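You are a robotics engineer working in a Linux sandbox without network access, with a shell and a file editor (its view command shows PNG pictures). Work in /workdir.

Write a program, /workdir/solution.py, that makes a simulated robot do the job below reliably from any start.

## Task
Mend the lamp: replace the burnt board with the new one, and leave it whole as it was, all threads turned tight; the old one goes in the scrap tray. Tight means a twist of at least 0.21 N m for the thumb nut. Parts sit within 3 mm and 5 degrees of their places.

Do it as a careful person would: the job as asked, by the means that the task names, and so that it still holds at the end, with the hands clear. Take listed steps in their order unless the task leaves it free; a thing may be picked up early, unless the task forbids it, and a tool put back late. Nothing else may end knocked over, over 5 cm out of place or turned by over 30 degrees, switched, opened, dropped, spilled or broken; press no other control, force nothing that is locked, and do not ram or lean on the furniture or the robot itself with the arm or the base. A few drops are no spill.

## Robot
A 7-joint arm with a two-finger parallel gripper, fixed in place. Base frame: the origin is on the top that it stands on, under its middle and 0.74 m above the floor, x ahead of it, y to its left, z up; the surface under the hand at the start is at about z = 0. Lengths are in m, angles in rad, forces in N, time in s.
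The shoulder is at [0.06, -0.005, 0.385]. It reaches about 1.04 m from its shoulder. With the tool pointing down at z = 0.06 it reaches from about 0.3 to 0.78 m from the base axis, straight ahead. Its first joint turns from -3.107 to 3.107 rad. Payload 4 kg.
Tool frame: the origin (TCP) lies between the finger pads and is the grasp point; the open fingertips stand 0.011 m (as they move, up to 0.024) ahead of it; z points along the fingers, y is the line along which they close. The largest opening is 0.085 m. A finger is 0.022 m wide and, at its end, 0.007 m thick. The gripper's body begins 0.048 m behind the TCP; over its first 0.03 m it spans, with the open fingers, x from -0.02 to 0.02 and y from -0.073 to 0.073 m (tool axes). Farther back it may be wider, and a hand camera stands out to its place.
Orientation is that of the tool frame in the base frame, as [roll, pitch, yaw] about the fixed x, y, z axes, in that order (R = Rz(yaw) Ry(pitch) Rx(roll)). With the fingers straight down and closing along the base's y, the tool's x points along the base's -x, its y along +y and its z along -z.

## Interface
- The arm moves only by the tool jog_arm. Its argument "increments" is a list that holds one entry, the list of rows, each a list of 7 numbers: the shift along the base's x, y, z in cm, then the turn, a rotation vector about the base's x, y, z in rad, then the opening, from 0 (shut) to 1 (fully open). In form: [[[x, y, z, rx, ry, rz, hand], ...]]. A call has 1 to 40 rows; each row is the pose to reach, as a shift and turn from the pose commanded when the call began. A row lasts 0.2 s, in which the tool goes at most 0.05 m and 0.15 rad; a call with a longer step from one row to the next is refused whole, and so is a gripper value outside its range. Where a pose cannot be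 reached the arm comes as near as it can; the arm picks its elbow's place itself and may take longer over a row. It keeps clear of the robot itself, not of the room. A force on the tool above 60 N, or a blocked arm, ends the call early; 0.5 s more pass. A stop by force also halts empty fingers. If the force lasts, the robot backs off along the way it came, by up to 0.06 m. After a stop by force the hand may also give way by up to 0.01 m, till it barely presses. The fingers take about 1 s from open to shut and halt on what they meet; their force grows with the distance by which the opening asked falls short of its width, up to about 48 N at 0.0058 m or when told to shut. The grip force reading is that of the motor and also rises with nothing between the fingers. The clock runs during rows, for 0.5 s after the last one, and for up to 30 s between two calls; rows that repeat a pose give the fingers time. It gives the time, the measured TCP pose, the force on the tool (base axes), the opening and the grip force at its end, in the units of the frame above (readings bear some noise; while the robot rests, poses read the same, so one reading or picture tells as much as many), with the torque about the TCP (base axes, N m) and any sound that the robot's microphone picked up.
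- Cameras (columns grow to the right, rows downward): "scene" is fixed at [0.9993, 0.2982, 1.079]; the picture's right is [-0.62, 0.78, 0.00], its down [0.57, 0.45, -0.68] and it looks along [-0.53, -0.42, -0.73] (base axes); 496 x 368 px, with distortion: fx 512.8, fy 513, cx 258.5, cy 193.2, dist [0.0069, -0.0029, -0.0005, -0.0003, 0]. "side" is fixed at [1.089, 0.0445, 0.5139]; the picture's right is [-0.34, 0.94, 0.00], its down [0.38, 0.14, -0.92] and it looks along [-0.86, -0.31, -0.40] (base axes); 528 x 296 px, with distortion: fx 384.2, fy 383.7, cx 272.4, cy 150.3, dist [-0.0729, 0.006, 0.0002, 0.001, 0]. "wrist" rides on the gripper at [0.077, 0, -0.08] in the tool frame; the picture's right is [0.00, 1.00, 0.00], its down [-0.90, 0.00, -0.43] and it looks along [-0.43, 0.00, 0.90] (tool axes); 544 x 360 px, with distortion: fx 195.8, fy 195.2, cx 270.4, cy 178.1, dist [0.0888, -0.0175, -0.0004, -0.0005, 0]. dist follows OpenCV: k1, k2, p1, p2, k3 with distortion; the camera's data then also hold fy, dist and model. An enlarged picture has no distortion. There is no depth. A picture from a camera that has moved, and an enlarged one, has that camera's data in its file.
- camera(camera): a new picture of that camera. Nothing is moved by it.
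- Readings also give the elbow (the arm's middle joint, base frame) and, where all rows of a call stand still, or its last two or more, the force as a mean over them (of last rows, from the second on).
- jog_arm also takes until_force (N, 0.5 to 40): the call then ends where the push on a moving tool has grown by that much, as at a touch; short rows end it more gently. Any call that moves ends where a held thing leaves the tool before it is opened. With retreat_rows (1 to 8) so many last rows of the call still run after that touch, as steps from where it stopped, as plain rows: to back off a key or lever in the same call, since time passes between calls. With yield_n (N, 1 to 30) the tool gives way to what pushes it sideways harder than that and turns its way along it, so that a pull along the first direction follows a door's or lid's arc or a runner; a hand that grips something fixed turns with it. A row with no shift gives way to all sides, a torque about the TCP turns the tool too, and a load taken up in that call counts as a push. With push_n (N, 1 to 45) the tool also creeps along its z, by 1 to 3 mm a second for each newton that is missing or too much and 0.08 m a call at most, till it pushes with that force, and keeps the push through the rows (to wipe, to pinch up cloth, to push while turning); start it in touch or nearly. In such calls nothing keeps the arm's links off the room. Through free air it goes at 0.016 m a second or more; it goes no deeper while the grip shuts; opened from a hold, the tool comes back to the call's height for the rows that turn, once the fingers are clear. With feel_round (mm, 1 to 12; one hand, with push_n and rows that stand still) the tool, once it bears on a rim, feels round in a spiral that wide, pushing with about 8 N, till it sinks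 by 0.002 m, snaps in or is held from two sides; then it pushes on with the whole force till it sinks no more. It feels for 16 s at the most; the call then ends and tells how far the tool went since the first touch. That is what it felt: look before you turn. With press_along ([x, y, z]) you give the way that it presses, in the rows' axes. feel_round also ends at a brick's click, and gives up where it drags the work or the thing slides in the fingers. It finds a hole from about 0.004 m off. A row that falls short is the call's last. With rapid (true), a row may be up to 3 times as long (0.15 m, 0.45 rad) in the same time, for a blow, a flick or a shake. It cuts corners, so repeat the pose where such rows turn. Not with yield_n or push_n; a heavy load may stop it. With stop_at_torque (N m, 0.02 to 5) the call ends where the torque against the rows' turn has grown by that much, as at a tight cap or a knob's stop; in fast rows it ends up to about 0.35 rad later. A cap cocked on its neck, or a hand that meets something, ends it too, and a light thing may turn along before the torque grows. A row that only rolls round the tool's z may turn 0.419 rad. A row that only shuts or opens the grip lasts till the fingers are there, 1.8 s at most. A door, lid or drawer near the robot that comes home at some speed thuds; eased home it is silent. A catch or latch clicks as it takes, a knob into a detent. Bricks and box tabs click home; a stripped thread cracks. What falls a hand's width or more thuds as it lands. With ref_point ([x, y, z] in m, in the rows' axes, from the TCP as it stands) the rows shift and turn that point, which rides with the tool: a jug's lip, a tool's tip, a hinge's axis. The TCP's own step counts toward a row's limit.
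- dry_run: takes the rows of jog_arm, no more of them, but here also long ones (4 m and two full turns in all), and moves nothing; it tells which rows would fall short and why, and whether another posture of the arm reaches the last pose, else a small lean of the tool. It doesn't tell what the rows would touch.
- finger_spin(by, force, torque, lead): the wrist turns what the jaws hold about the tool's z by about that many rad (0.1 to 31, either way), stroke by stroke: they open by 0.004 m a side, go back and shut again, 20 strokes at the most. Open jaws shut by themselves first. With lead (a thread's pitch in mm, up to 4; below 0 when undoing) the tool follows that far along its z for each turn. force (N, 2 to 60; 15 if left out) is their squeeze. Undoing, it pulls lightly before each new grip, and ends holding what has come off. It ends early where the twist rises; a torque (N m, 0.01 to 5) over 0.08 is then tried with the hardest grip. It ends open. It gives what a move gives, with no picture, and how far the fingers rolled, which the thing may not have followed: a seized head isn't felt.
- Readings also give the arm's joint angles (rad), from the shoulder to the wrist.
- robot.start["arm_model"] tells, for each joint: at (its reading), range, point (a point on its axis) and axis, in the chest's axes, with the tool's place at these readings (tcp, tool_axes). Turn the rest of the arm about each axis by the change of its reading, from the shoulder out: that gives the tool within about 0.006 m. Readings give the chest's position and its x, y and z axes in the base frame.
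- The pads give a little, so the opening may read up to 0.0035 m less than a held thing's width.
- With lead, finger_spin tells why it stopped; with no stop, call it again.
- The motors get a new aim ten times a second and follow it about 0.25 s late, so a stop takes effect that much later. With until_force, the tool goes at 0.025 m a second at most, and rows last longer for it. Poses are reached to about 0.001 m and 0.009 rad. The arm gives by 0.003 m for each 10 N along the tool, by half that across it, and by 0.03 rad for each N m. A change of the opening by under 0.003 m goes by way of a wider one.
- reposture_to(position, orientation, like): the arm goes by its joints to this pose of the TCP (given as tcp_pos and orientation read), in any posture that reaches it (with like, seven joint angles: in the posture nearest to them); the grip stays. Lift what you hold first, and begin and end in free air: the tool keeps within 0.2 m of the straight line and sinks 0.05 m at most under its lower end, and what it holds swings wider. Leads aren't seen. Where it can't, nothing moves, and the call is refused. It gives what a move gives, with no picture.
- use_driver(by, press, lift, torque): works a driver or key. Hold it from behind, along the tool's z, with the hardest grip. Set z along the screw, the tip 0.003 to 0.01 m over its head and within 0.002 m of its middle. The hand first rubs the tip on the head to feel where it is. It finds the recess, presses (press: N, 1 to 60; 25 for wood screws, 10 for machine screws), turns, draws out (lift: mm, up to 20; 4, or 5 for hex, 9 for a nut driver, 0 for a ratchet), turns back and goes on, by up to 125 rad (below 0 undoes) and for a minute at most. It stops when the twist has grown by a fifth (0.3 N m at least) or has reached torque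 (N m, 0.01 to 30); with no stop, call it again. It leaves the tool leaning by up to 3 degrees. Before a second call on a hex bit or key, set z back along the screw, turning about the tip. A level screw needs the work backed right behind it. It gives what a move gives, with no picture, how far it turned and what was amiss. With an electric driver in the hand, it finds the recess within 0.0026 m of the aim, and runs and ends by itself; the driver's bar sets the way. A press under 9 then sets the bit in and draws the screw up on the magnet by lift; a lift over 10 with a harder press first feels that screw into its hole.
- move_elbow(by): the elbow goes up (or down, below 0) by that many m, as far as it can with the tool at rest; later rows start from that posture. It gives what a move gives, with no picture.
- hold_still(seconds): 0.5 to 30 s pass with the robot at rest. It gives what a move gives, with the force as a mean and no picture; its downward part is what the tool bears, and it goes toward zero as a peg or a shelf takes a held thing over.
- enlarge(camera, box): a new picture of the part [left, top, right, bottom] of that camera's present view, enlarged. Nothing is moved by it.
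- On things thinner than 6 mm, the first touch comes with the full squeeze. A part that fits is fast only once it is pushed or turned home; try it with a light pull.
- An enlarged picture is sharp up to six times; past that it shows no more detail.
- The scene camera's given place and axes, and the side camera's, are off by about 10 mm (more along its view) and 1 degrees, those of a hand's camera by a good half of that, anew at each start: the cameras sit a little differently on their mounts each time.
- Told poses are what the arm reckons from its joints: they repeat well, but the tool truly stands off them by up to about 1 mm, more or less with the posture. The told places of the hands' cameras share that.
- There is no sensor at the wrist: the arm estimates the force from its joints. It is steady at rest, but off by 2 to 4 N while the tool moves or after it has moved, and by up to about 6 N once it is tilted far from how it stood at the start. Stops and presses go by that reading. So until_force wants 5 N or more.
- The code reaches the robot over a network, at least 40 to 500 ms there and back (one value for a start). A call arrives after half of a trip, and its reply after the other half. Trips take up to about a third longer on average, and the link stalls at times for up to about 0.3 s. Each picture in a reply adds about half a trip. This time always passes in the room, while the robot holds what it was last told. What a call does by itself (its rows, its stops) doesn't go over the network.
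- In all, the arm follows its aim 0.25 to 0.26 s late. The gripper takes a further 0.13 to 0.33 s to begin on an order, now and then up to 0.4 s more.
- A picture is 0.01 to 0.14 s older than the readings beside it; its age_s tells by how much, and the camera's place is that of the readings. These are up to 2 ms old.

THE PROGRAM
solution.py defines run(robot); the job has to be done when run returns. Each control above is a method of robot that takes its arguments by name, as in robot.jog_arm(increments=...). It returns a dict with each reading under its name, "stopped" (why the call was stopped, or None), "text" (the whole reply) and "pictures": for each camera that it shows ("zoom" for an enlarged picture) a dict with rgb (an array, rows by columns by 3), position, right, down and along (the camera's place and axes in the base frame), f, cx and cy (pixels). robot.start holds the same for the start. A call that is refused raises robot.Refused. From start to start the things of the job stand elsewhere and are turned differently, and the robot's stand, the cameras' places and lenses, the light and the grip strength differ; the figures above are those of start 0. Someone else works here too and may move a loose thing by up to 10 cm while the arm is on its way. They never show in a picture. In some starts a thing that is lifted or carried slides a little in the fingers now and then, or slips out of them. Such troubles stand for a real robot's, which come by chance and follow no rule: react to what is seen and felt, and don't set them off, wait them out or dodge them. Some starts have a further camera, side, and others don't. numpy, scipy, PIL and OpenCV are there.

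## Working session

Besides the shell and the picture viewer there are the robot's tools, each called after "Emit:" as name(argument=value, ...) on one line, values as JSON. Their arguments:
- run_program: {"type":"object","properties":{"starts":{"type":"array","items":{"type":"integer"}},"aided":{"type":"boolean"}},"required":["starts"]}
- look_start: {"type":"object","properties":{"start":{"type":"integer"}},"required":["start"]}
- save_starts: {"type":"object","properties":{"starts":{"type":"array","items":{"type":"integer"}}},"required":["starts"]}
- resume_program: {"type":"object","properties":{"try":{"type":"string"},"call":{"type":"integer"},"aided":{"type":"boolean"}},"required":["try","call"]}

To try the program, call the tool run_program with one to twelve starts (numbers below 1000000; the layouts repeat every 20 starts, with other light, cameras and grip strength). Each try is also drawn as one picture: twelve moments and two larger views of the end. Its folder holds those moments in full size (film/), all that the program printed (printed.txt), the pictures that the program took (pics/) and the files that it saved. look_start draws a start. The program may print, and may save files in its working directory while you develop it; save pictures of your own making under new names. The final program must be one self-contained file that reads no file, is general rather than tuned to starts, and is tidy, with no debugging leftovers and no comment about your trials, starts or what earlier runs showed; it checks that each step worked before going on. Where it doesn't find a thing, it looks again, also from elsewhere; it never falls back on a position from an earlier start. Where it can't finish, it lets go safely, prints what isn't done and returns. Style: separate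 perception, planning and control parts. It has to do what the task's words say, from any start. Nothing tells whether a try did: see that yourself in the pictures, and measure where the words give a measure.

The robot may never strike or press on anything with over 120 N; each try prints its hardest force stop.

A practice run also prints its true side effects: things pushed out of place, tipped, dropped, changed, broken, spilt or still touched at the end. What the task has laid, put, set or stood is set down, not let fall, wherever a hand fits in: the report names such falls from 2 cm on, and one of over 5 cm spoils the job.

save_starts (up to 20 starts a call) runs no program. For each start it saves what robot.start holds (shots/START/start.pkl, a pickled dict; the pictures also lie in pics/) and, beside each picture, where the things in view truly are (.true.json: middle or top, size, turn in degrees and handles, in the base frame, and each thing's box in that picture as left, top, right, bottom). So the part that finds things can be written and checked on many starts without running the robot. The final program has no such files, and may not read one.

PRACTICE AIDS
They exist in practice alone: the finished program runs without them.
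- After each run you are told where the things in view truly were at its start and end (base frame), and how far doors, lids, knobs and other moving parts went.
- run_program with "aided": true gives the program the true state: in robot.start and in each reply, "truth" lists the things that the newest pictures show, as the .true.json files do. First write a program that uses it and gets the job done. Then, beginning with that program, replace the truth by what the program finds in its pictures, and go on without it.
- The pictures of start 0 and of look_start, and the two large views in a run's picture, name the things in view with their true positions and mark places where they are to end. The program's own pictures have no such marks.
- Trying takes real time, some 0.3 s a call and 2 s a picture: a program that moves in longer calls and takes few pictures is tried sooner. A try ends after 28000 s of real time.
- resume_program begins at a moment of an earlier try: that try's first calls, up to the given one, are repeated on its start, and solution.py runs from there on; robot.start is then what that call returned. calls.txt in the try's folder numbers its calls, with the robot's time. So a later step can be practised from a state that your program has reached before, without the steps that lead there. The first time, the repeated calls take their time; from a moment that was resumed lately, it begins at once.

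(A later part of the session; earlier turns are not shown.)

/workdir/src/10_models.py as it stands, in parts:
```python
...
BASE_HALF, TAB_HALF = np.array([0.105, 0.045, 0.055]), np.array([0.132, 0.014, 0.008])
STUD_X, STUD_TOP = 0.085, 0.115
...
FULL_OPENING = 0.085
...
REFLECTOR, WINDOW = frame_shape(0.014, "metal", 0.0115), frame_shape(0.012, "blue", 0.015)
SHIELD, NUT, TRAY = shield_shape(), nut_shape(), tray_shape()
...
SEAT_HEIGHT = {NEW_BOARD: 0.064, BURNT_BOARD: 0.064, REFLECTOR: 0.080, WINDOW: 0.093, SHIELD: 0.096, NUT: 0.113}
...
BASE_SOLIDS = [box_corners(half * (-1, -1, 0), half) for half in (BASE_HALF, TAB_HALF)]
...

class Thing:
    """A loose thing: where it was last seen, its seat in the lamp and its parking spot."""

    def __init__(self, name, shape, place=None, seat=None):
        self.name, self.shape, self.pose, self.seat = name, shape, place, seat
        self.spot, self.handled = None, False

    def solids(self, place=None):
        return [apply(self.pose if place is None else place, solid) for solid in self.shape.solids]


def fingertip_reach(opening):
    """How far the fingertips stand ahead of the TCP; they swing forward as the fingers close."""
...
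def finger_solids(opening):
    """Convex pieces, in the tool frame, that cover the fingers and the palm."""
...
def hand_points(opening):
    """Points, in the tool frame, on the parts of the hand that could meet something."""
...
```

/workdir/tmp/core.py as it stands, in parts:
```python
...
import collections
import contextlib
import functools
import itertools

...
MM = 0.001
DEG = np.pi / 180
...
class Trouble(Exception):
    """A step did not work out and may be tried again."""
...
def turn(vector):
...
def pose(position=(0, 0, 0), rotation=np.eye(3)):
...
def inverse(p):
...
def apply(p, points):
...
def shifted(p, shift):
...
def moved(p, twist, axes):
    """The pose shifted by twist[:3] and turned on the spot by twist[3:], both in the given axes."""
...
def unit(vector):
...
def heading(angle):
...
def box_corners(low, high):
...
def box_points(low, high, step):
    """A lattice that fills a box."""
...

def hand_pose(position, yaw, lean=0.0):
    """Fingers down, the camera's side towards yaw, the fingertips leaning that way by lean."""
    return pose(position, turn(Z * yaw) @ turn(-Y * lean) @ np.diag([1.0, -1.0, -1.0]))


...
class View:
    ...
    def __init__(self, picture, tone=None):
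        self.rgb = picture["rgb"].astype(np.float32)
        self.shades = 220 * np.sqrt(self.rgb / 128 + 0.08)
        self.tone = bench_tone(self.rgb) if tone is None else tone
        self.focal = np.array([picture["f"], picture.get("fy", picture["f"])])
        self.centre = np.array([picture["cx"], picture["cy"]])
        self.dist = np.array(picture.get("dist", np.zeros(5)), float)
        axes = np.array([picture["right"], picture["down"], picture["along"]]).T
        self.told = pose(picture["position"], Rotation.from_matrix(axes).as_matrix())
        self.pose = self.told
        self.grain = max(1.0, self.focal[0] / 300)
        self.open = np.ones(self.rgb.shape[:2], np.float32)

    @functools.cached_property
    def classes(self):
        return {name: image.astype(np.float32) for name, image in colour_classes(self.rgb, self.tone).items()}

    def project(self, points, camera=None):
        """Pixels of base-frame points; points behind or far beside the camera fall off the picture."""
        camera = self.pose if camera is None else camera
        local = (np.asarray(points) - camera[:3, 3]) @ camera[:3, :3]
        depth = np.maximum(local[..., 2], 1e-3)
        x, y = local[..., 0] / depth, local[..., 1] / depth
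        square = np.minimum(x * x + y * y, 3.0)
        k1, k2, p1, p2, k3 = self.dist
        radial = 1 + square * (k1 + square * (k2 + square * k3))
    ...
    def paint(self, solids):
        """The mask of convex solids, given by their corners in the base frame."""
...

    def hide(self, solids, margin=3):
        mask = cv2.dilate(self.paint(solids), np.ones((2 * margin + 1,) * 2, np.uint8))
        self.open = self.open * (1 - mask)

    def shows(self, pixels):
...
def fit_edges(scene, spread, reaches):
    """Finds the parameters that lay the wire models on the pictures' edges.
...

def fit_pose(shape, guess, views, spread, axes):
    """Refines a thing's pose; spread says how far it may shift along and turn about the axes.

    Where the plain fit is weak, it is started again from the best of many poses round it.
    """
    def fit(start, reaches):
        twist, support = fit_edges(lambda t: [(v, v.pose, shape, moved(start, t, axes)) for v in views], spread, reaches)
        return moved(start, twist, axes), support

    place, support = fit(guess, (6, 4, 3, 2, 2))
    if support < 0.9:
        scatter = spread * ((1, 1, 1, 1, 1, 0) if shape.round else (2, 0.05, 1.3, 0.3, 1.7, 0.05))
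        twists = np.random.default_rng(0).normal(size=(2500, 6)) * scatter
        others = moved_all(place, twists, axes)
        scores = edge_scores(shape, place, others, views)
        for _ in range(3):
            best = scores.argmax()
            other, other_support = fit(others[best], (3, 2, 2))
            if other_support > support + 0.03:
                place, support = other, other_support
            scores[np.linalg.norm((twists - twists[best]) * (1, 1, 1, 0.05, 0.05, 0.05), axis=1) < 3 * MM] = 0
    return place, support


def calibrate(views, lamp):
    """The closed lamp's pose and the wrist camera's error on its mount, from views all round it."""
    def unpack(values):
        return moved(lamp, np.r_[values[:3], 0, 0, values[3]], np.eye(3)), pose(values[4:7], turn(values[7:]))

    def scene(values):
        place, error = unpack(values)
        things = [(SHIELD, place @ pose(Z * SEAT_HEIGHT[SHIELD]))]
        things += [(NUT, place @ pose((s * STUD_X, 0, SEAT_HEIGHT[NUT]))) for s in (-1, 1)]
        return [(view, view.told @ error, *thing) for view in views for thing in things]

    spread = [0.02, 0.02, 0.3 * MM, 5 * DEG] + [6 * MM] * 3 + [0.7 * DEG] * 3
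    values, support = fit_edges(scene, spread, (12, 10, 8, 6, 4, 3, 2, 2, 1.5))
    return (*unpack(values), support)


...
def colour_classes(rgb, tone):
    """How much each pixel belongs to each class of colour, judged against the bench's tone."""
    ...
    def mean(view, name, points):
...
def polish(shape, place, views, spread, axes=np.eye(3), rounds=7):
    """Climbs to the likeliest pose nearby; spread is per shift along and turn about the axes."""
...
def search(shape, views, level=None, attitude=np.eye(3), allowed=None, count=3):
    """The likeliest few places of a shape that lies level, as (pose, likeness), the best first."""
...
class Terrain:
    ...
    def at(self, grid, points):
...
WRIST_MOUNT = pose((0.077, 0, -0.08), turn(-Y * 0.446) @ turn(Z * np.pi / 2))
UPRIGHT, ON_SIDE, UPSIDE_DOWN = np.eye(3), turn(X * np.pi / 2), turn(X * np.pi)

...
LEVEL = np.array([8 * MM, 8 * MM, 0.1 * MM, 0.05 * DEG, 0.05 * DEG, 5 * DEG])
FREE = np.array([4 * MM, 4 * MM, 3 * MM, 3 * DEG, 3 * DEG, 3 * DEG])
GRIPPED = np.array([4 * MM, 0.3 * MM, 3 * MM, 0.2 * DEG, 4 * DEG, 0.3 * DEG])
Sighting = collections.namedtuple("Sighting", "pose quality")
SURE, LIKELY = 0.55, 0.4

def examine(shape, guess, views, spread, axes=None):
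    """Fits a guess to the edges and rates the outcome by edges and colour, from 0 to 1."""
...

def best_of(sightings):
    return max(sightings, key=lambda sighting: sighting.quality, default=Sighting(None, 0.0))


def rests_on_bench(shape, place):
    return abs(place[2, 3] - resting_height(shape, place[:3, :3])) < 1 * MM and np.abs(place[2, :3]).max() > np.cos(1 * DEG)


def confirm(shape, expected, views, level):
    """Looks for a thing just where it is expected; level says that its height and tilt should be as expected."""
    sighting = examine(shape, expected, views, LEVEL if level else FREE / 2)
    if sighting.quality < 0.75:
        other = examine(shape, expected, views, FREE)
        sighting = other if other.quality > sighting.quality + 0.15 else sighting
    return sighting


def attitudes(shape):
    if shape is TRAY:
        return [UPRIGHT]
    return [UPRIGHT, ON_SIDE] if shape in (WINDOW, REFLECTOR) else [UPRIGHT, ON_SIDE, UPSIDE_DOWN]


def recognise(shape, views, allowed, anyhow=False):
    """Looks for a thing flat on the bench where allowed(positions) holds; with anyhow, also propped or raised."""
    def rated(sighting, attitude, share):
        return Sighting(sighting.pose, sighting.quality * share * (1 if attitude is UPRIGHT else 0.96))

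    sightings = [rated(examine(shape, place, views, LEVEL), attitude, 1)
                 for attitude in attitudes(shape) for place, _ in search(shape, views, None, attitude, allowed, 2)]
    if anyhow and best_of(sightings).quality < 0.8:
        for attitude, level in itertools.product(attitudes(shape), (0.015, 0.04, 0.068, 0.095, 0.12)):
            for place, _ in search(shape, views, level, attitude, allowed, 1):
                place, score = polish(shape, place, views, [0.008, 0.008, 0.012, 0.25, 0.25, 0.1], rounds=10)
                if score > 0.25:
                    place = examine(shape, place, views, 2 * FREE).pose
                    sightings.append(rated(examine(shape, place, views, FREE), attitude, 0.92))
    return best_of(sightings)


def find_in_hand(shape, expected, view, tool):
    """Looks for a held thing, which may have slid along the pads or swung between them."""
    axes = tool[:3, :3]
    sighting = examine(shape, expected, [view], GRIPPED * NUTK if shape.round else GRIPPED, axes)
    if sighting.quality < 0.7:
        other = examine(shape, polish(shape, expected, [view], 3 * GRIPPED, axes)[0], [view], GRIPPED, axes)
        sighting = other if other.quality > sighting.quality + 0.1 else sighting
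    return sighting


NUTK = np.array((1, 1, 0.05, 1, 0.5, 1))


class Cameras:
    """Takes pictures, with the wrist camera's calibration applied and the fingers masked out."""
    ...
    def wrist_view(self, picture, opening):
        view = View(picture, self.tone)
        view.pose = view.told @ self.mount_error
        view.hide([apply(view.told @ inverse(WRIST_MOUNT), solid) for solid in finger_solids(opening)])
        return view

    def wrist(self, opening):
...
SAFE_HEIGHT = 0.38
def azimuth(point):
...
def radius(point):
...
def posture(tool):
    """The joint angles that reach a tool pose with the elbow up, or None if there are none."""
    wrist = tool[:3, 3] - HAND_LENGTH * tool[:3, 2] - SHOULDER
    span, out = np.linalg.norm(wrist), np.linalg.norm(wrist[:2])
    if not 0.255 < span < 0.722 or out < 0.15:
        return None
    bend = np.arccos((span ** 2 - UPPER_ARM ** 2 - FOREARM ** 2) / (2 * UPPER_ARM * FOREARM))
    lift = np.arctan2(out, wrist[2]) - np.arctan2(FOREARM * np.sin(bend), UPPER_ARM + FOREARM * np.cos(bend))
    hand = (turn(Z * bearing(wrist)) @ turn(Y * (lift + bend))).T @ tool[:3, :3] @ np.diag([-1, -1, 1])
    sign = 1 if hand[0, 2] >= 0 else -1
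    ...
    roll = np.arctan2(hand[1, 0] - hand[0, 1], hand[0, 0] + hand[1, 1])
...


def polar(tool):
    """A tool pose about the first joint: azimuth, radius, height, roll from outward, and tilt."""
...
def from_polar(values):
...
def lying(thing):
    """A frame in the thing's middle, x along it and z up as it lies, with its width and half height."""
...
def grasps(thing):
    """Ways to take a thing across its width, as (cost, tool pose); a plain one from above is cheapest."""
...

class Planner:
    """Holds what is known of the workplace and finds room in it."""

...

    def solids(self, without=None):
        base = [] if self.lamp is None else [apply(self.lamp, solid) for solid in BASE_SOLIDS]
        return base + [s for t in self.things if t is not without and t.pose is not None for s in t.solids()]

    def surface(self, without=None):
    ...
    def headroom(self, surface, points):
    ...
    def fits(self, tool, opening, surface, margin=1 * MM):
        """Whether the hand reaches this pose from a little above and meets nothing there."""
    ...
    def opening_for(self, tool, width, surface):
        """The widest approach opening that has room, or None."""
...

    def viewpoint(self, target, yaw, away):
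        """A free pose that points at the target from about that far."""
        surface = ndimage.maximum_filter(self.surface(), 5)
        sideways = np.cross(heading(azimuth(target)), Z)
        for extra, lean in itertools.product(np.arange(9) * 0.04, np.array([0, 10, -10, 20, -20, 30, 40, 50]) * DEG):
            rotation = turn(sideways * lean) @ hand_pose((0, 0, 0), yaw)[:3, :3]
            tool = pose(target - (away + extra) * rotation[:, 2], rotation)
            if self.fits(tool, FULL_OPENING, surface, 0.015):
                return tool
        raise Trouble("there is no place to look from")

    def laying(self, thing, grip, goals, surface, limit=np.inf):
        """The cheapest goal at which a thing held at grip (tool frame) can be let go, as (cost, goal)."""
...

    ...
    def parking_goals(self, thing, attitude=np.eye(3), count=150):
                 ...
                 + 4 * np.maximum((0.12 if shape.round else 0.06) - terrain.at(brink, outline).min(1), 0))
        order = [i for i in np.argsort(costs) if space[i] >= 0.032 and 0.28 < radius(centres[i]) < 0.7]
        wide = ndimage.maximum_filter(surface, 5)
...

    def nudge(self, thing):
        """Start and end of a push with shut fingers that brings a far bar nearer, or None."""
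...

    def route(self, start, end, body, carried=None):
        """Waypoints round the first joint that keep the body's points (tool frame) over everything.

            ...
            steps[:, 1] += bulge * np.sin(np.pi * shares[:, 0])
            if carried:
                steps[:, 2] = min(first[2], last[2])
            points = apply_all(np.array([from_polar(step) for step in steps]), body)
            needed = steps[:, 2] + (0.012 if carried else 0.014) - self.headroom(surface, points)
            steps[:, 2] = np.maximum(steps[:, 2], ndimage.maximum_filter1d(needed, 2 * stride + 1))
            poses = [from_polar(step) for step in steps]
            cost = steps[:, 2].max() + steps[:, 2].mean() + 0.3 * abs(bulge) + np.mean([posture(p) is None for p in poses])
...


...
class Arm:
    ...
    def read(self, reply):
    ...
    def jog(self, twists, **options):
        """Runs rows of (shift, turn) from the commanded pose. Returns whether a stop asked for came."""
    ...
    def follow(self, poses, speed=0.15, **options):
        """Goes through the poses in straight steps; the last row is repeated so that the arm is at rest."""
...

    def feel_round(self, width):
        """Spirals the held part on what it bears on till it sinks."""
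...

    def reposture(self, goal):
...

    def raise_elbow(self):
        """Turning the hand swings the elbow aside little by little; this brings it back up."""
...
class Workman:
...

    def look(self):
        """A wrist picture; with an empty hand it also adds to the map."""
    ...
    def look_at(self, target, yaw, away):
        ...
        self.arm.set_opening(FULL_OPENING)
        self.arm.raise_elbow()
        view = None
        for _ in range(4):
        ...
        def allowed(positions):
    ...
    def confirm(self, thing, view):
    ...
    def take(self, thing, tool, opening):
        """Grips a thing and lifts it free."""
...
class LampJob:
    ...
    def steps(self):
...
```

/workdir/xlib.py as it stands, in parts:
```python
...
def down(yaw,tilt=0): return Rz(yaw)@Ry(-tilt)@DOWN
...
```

View /workdir/tmp/m.png

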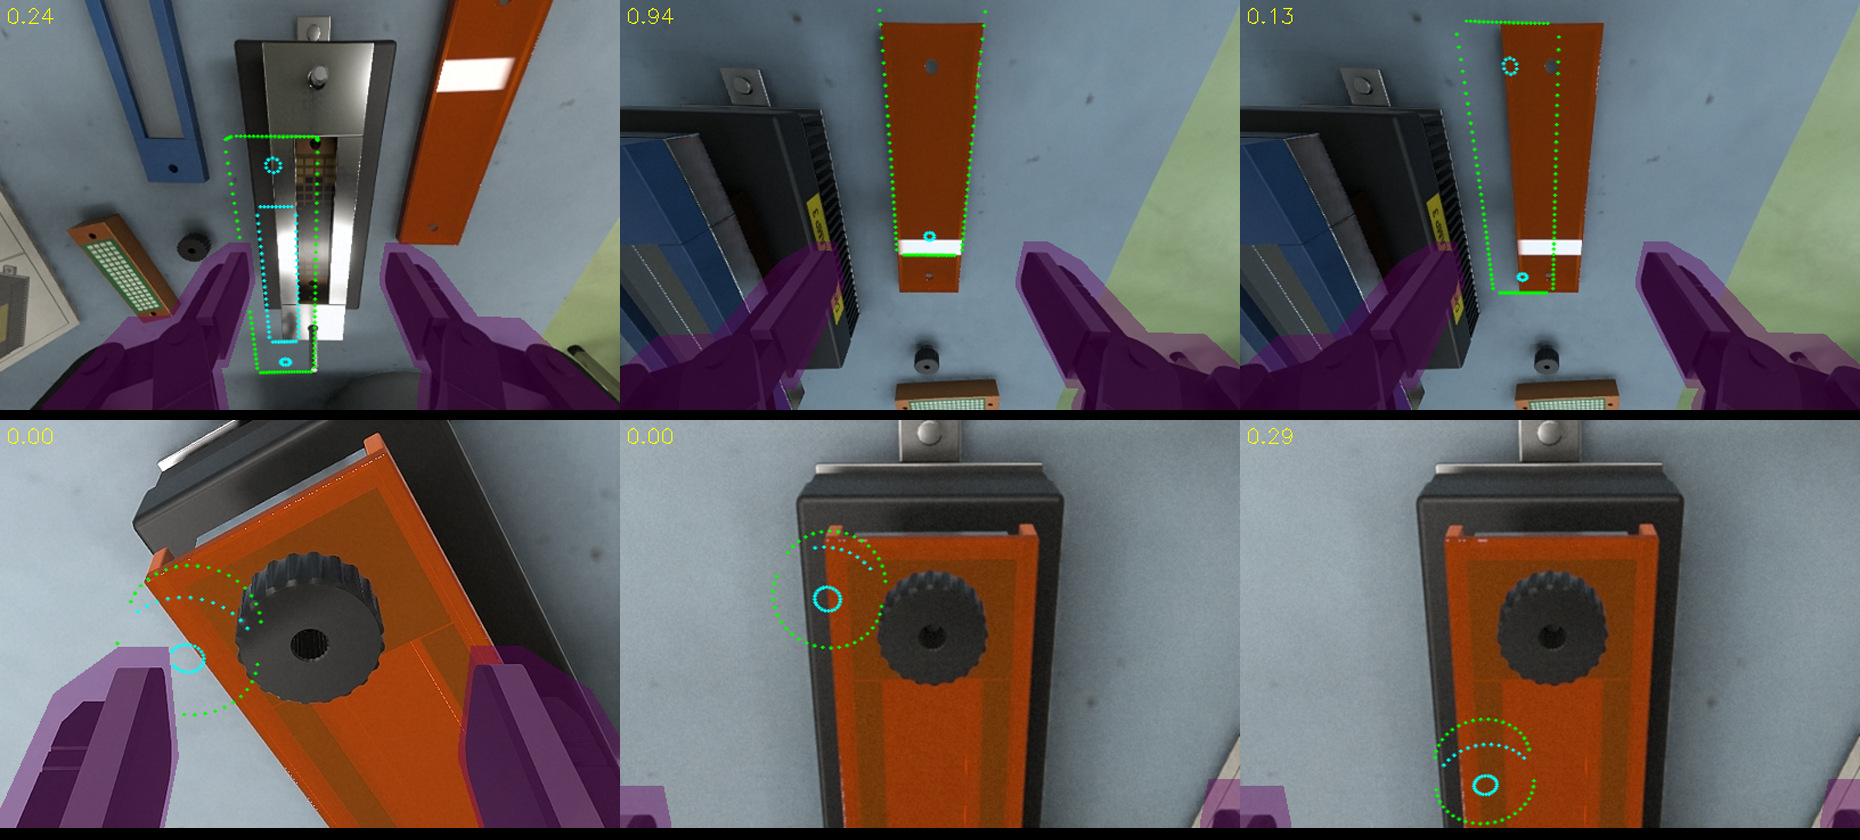

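```bash
cd /workdir
python3 - <<'E'
def sub(path,a,b,count=1):
    s=open(path).read(); assert a in s,(path,a); open(path,'w').write(s.replace(a,b) if count==0 else s.replace(a,b,count))
def between(path,a,b,new):
    s=open(path).read(); i=s.index(a); j=s.index(b,i) if b else len(s); open(path,'w').write(s[:i]+new+s[j:])
H,M,V,C,R,P,K,J=['src/%s.py'%n for n in '00_head 10_models 20_vision 25_colour 30_recognise 40_planning 50_control 70_job'.split()]
sub(H,'import contextlib\n','import contextlib\nimport copy\n')
sub(H,'def hand_pose(','''def box_distance(points, corners):
    """How far points lie outside an upright box; inside it, less than zero."""
    beyond = np.maximum(corners.min(0) - points, points - corners.max(0))
    return np.linalg.norm(np.maximum(beyond, 0), axis=1) + np.minimum(beyond.max(1), 0)


def hand_pose(''')
sub(M,'''

class Thing:''','''
# The robot's own stand, with the distance that the arm keeps from it: plate, mast and the arm's column.
STAND_SOLIDS = [box_corners((-0.12, -0.139, 0), (0.129, 0.229, 0.11)), box_corners((-0.095, 0.115, 0), (-0.005, 0.205, 1)),
                box_corners((0, -0.065, 0), (0.12, 0.055, 0.5))]


class Thing:''')
sub(V,'''    def hide(self, solids, margin=3):
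        mask = cv2.dilate(self.paint(solids), np.ones((2 * margin + 1,) * 2, np.uint8))
        self.open = self.open * (1 - mask)
''','''    def without(self, solids):
        """The same view with these solids masked out."""
        view = copy.copy(self)
        view.open = self.open * (1 - cv2.dilate(self.paint(solids), np.ones((7, 7), np.uint8)))
        return view
''')
sub(V,'''    @functools.cached_property
    def classes(self):
        return {name: image.astype(np.float32) for name, image in colour_classes(self.rgb, self.tone).items()}

''','')
sub(V,'''        self.focal = np.array(''','''        self.classes = {name: image.astype(np.float32) for name, image in colour_classes(self.rgb, self.tone).items()}
        self.focal = np.array(''')
between(V,'def calibrate',None,'''def calibrate(views, guess):
    """The closed lamp's pose and the wrist camera's error on its mount, from views all round it.

    Returns them with the support that the edges give them.
    """
    def fit(lamp):
        def unpack(values):
            return moved(lamp, np.r_[values[:3], 0, 0, values[3]], np.eye(3)), pose(values[4:7], turn(values[7:]))

        def scene(values):
            place, error = unpack(values)
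            things = [(SHIELD, place @ pose(Z * SEAT_HEIGHT[SHIELD]))]
            things += [(NUT, place @ pose((s * STUD_X, 0, SEAT_HEIGHT[NUT]))) for s in (-1, 1)]
            return [(view, view.told @ error, *thing) for view in views for thing in things]

        spread = [0.02, 0.02, 0.3 * MM, 5 * DEG] + [6 * MM] * 3 + [0.7 * DEG] * 3
        values, support = fit_edges(scene, spread, (12, 10, 8, 6, 4, 3, 2, 2, 1.5))
        return (*unpack(values), support)

    return max((fit(guess @ pose(X * shift)) for shift in np.arange(-3, 4) * 0.012), key=lambda result: result[2])


''')
sub(R,'''        view.hide([apply(view.told @ inverse(WRIST_MOUNT), solid) for solid in finger_solids(opening)])
        return view
''','''        return view.without([apply(view.told @ inverse(WRIST_MOUNT), solid) for solid in finger_solids(opening)])
''')
sub(R,'GRIPPED * NUTK if shape.round else GRIPPED, axes)','spread, axes)')
sub(R,'''    axes = tool[:3, :3]
''','''    axes, spread = tool[:3, :3], GRIPPED * (1, 1, 0.6, 1, 0.1, 1) if shape.round else GRIPPED
''')
sub(R,'[view], GRIPPED, axes)\n        sighting = other','[view], spread, axes)\n        sighting = other')
sub(R,'''NUTK = np.array((1, 1, 0.05, 1, 0.5, 1))


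''','')
sub(R,'SURE, LIKELY = 0.55, 0.4','SURE, LIKELY = 0.6, 0.45')
between(R,'def confirm','def find_in_hand','''def confirm(shape, expected, views, level):
    """Looks for a thing just where it is expected; level says that its height and tilt should be as expected."""
    sighting = examine(shape, expected, views, LEVEL if level else FREE / 2)
    if sighting.quality < 0.75:
        other = examine(shape, expected, views, FREE)
        sighting = other if other.quality > sighting.quality + 0.15 else sighting
    return sighting


def attitudes(shape):
    """The ways in which a thing can lie on the bench and be told apart."""
    if shape is TRAY:
        return [UPRIGHT]
    if shape.round:
        return [UPRIGHT, ON_SIDE, UPSIDE_DOWN, ON_RIM]
    return [UPRIGHT, ON_SIDE] if shape in (WINDOW, REFLECTOR) else [UPRIGHT, ON_SIDE, UPSIDE_DOWN]


def find_flat(shape, views, allowed):
    """Sightings of a thing that lies on the bench where allowed(positions) holds."""
    return [examine(shape, place, views, LEVEL)
            for attitude in attitudes(shape) for place, _ in search(shape, views, None, attitude, allowed, 2)]


def find_propped(shape, views, allowed):
    """Sightings of a thing that leans on something or lies on it."""
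    sightings = []
    for attitude, level in itertools.product(attitudes(shape), (0.018, 0.04, 0.068, 0.095, 0.12)):
        for place, _ in search(shape, views, level, attitude, allowed, 1):
            place, score = polish(shape, place, views, [0.008, 0.008, 0.012, 0.25, 0.25, 0.1], rounds=10)
            if score > 0.25:
                place, quality = examine(shape, examine(shape, place, views, 2 * FREE).pose, views, FREE)
                sightings.append(Sighting(place, 0.92 * quality))
    return sightings


''')
sub(R,'UPRIGHT, ON_SIDE, UPSIDE_DOWN = np.eye(3), turn(X * np.pi / 2), turn(X * np.pi)','UPRIGHT, ON_RIM, ON_SIDE, UPSIDE_DOWN = (turn(X * angle * DEG) for angle in (0, 49, 90, 180))')
sub(R,'''def best_of(sightings):
    return max(sightings, key=lambda sighting: sighting.quality, default=Sighting(None, 0.0))


''','')
sub(R,''' < 1 * MM and np.abs(place[2, :3]).max() > np.cos(1 * DEG)''',''' < 1 * MM and (
        shape.round or np.abs(place[2, :3]).max() > np.cos(1 * DEG))''')
# ---- planning
sub(P,'if not 0.255 < span < 0.722','if not 0.243 < span < 0.722')
sub(P,'''        return base + [s for t in self.things if t is not without and t.pose is not None for s in t.solids()]
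''','''        return STAND_SOLIDS + base + [s for t in self.others(without) for s in t.solids()]

    def others(self, thing):
        return [other for other in self.things if other is not thing and other.pose is not None]

    def lamp_solids(self, without):
        """The lamp as it stands: its base and whatever is on it."""
        base = [apply(self.lamp, solid) for solid in BASE_SOLIDS]
        return base + [s for t in self.others(without) if t.pose[2, 3] > BASE_HALF[2] for s in t.solids()]

    def could_rest(self, thing, place):
        """Whether a thing at this place would touch something and sink into nothing."""
        points = apply(place, box_points(-thing.shape.half, thing.shape.half, 0.008) if not thing.shape.round else
                       np.concatenate([thing.shape.corners, np.zeros((1, 3))]))
        bodies = [(self.lamp, solid) for solid in BASE_SOLIDS[:2]]
        for other in self.others(thing):
            bodies += [(other.pose, solid) for solid in (other.shape.solids if other.shape is TRAY else [other.shape.corners])]
        gap = min(points[:, 2].min(), *(box_distance(apply(inverse(p), points), solid).min() for p, solid in bodies))
        to_studs = min(box_distance(apply(inverse(self.lamp), points), solid).min() for solid in BASE_SOLIDS[2:])
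        return gap > -4 * MM and min(gap, to_studs) < 6 * MM
''')
between(P,'    def viewpoint','    def laying','''    def viewpoint(self, target, yaw, away):
        """A free pose that points at the target from about that far, with the wrist bent."""
        surface = ndimage.maximum_filter(self.surface(), 5)
        sideways = np.cross(heading(azimuth(target)), Z)
        for extra, lean in itertools.product(np.arange(9) * 0.04, np.array([0, -10, 10, -20, 20, -30, 30, 40, 50]) * DEG):
            rotation = turn(sideways * lean) @ hand_pose((0, 0, 0), yaw)[:3, :3]
            tool = pose(target - (away + extra) * rotation[:, 2], rotation)
            if self.fits(tool, FULL_OPENING, surface, 0.015) and abs(posture(tool)[5]) > 0.55:
                return tool
        raise Trouble("there is no place to look from")

''')
sub(P,'0.28 < radius(centres[i]) < 0.7','0.31 < radius(centres[i]) < 0.7')
between(P,'    def nudge','    def route','''    def awkwardness(self, thing, surface):
        """The cost of the handiest grasp that has room, or more if there is none."""
        options = sorted(grasps(thing), key=lambda option: option[0])
        cost = next((cost for cost, tool in options if self.opening_for(tool, lying(thing)[1], surface)), 2.0)
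        return cost + abs(radius(thing.pose[:3, 3]) - 0.5)

    def nudge(self, thing):
        """A push with shut fingers that slides a thing to where it is easier to take.

        Returns the tool's poses at the start and the end and where the thing should then be, or None.
        """
        surface, others, pushes = self.surface(), self.surface(thing), []
        present = self.awkwardness(thing, others)
        for (contact, direction, cost), travel in itertools.product(push_points(thing), (0.04, 0.07)):
            outcome = Thing(thing.name, thing.shape, shifted(thing.pose, travel * direction))
            swept = np.concatenate([apply(shifted(thing.pose, share * travel * direction), thing.shape.body) for share in (0.5, 1)])
            if self.headroom(others, swept) > -4 * MM and self.terrain.at(self.terrain.bench, swept).mean() > 0.8:
                gain = present - self.awkwardness(outcome, others)
                if gain > 0.02:
                    pushes.append((cost - gain, contact, direction, travel, outcome.pose))
        for _, contact, direction, travel, outcome in sorted(pushes, key=lambda push: push[0]):
            stances = itertools.product(np.array([0, 15, -15, 25, -25, 35, -33, 45, 52]) * DEG, np.arange(2, 8) * 0.008, (0, 0.6, -0.6))
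            for lean, gap, swing in stances:
                tip = contact - gap * direction + Z * (4 * MM + 0.011 * abs(np.sin(lean)))
                start = hand_pose(tip, azimuth(tip) + swing, lean) @ pose(-fingertip_reach(0.0) * Z)
                end = shifted(start, (gap - 0.01 + travel) * direction)
                if self.fits(start, 0.0, surface) and self.fits(end, 0.0, others):
                    return start, end, outcome
        return None

''')
sub(P,'class Planner:','''def push_points(thing):
    """Places along a thing's lower edges to push it at, as (point, direction, cost)."""
    frame, width, drop = lying(thing)
    half_length = thing.shape.half[0]
    offsets = [x for x in (0, 0.02, -0.02, 0.04, -0.04) if abs(x) < half_length]
    for side in (-1, 1):
        spots = [((x, side * width / 2, -drop), Y, 8 * abs(x)) for x in offsets] + [((side * half_length, 0, -drop), X, 0.3)]
        for point, axis, cost in spots:
            yield np.maximum(apply(frame, point), (-np.inf, -np.inf, 0)), unit(-side * frame[:3, :3] @ axis * (1, 1, 0)), cost


def overhead(tool):
    """An easy pose high above the bench, on the way to or from a tool pose."""
    around, out, _, roll = polar(tool)[:4]
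    return from_polar([min(around, 1.5), np.clip(out, 0.38, 0.6), SAFE_HEIGHT, np.clip(roll, -2, 2), 0, 0, 0])


class Planner:''')
sub(P,'''            steps[:, 2] = np.maximum(steps[:, 2], ndimage.maximum_filter1d(needed, 2 * stride + 1))
''','''            steps[:, 2] = np.maximum(steps[:, 2], ndimage.maximum_filter1d(np.minimum(needed, SAFE_HEIGHT), 2 * stride + 1))
''')
sub(P,'''            if carried:
                cost += 1 -''','''            cost += 3 * np.mean(needed > SAFE_HEIGHT)
            if carried:
                cost += 1 -''')
# ---- control
between(K,'    def raise_elbow',None,'''    def askew(self):
        """Turning the hand swings the elbow aside; this tells whether it has strayed by more than that."""
        return abs(self.joints[2] + 0.45 * polar(self.tool)[3]) > 0.55 or abs(self.joints[4]) > 1.5


''')
sub(K,'''    def feel_round(''','''    def strain(self, angle):
        """Turns a little about the upright and stays there. Returns the moment about it."""
        self.jog([np.r_[0, 0, 0, 0, 0, angle]] * 3)
        return self.moment[2]

    def feel_round(''')
# ---- job
between(J,'    def go(','    def look(','''    def travel(self, goal):
        """Goes to a tool pose: up as far as needed, round, and down."""
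        arm, body = self.arm, hand_points(round(self.arm.width, 3))
        if self.held:
            body = np.concatenate([body, apply(self.grip, self.held.shape.body)])
        if arm.error(goal) > 0.01:
            route = self.plan.route(arm.tool, goal, body, self.held)
            arm.follow(route[:1] + route + route[-1:], 0.14 if self.held else 0.2)
        arm.follow([goal], 0.1)

    def go(self, goal):
        """Travels to a tool pose; with an empty hand, a posture that has strayed is first set right."""
        if not self.held and self.arm.askew():
            with contextlib.suppress(Trouble):
                self.travel(overhead(self.arm.tool))
            if self.arm.tool[2, 3] > SAFE_HEIGHT - 0.03:
                self.arm.reposture(overhead(goal), self.plan.natural(overhead(goal)))
        self.travel(goal)

''')
sub(J,'self.arm.reposture(overhead(goal), self.plan.natural(overhead(goal)))','self.arm.reposture(overhead(goal))')
sub(J,'        self.arm.raise_elbow()\n','')
E
grep -n "q \[" runs/014_start6/printed.txt | sed -n '1,40p' | awk -F'q \\[' '{print $2}' | tr '\n' ' ' | cut -c1-1500
```

```text
 0.1  0.5 -0.6  1.6  0.3  1.1  2.4]  1.2  0.2  1.   1.8 -0.2  1.2 -1.3]  0.7  0.6  0.5  1.8 -0.4  0.8  0. ]  0.6  0.7  0.4  1.9 -0.5  0.6  0.1]  0.7  0.3  0.3  2.3 -0.1  0.6 -0.3]  0.5  0.5  0.   2.4 -0.1  0.2  0.1]  0.6  0.5  0.2  2.1 -0.2  0.6 -0.2]  0.5  0.5  0.2  2.1 -0.2  0.6 -0.2]  0.5  0.5  0.2  2.1 -0.2  0.6 -0.2]  0.3  1.1  0.1  0.8 -0.1  0.8 -0.2]  0.4  0.5  0.1  2.1 -0.1  0.5 -0.3]  0.9  0.7  0.   2.2 -0.2  0.1 -0.5]  1.   0.8  0.1  2.  -0.2  0.3 -0.5]  0.9  0.7  0.   2.2 -0.2  0.1 -0.5]  0.9  0.7  0.1  2.1 -0.4  0.2 -0.2]  1.1  0.9  0.2  2.  -0.3  0.1 -0.4] -0.1  0.7  0.1  2.1 -0.2  0.4  0.3] -0.2  0.9  0.   2.1 -0.2  0.2  0.4]  0.7  0.9  0.2  1.6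 -0.3  0.7 -0.3]  0.6  1.   0.2  1.6 -0.3  0.6 -0.3]  0.1  0.7  0.2  2.1 -0.2  0.4  0.2]  0.1  0.9  0.1  2.1 -0.3  0.2  0.2]  0.3  0.9  0.2  1.6 -0.3  0.7  0. ]  0.3  1.   0.2  1.6 -0.3  0.6  0.1]  0.5  0.6  0.3  1.8 -0.2  0.8 -0.1]  0.6  0.7 -0.1  2.1  0.3  0.4 -1. ]  0.6  0.9 -0.1  2.1  0.5  0.2 -0.7]  0.2  0.3 -0.4  2.3  0.2  0.6 -0.7] 
```

```bash
cd /workdir && wc -l src/* *.py
```

```text
   138 src/00_head.py
   196 src/10_models.py
   250 src/20_vision.py
   171 src/25_colour.py
   104 src/30_recognise.py
   286 src/40_planning.py
   101 src/50_control.py
   461 src/70_job.py
    64 src/95_dev.py
    36 bench.py
     5 build.py
    59 dev.py
     4 exp.py
    15 mont.py
  1595 solution.py
    17 t1.py
    22 t2.py
    28 t3.py
    15 t4.py
     9 t5.py
     5 t6.py
    14 t7.py
    10 t8.py
    11 t9.py
    92 xlib.py
  3708 total
```

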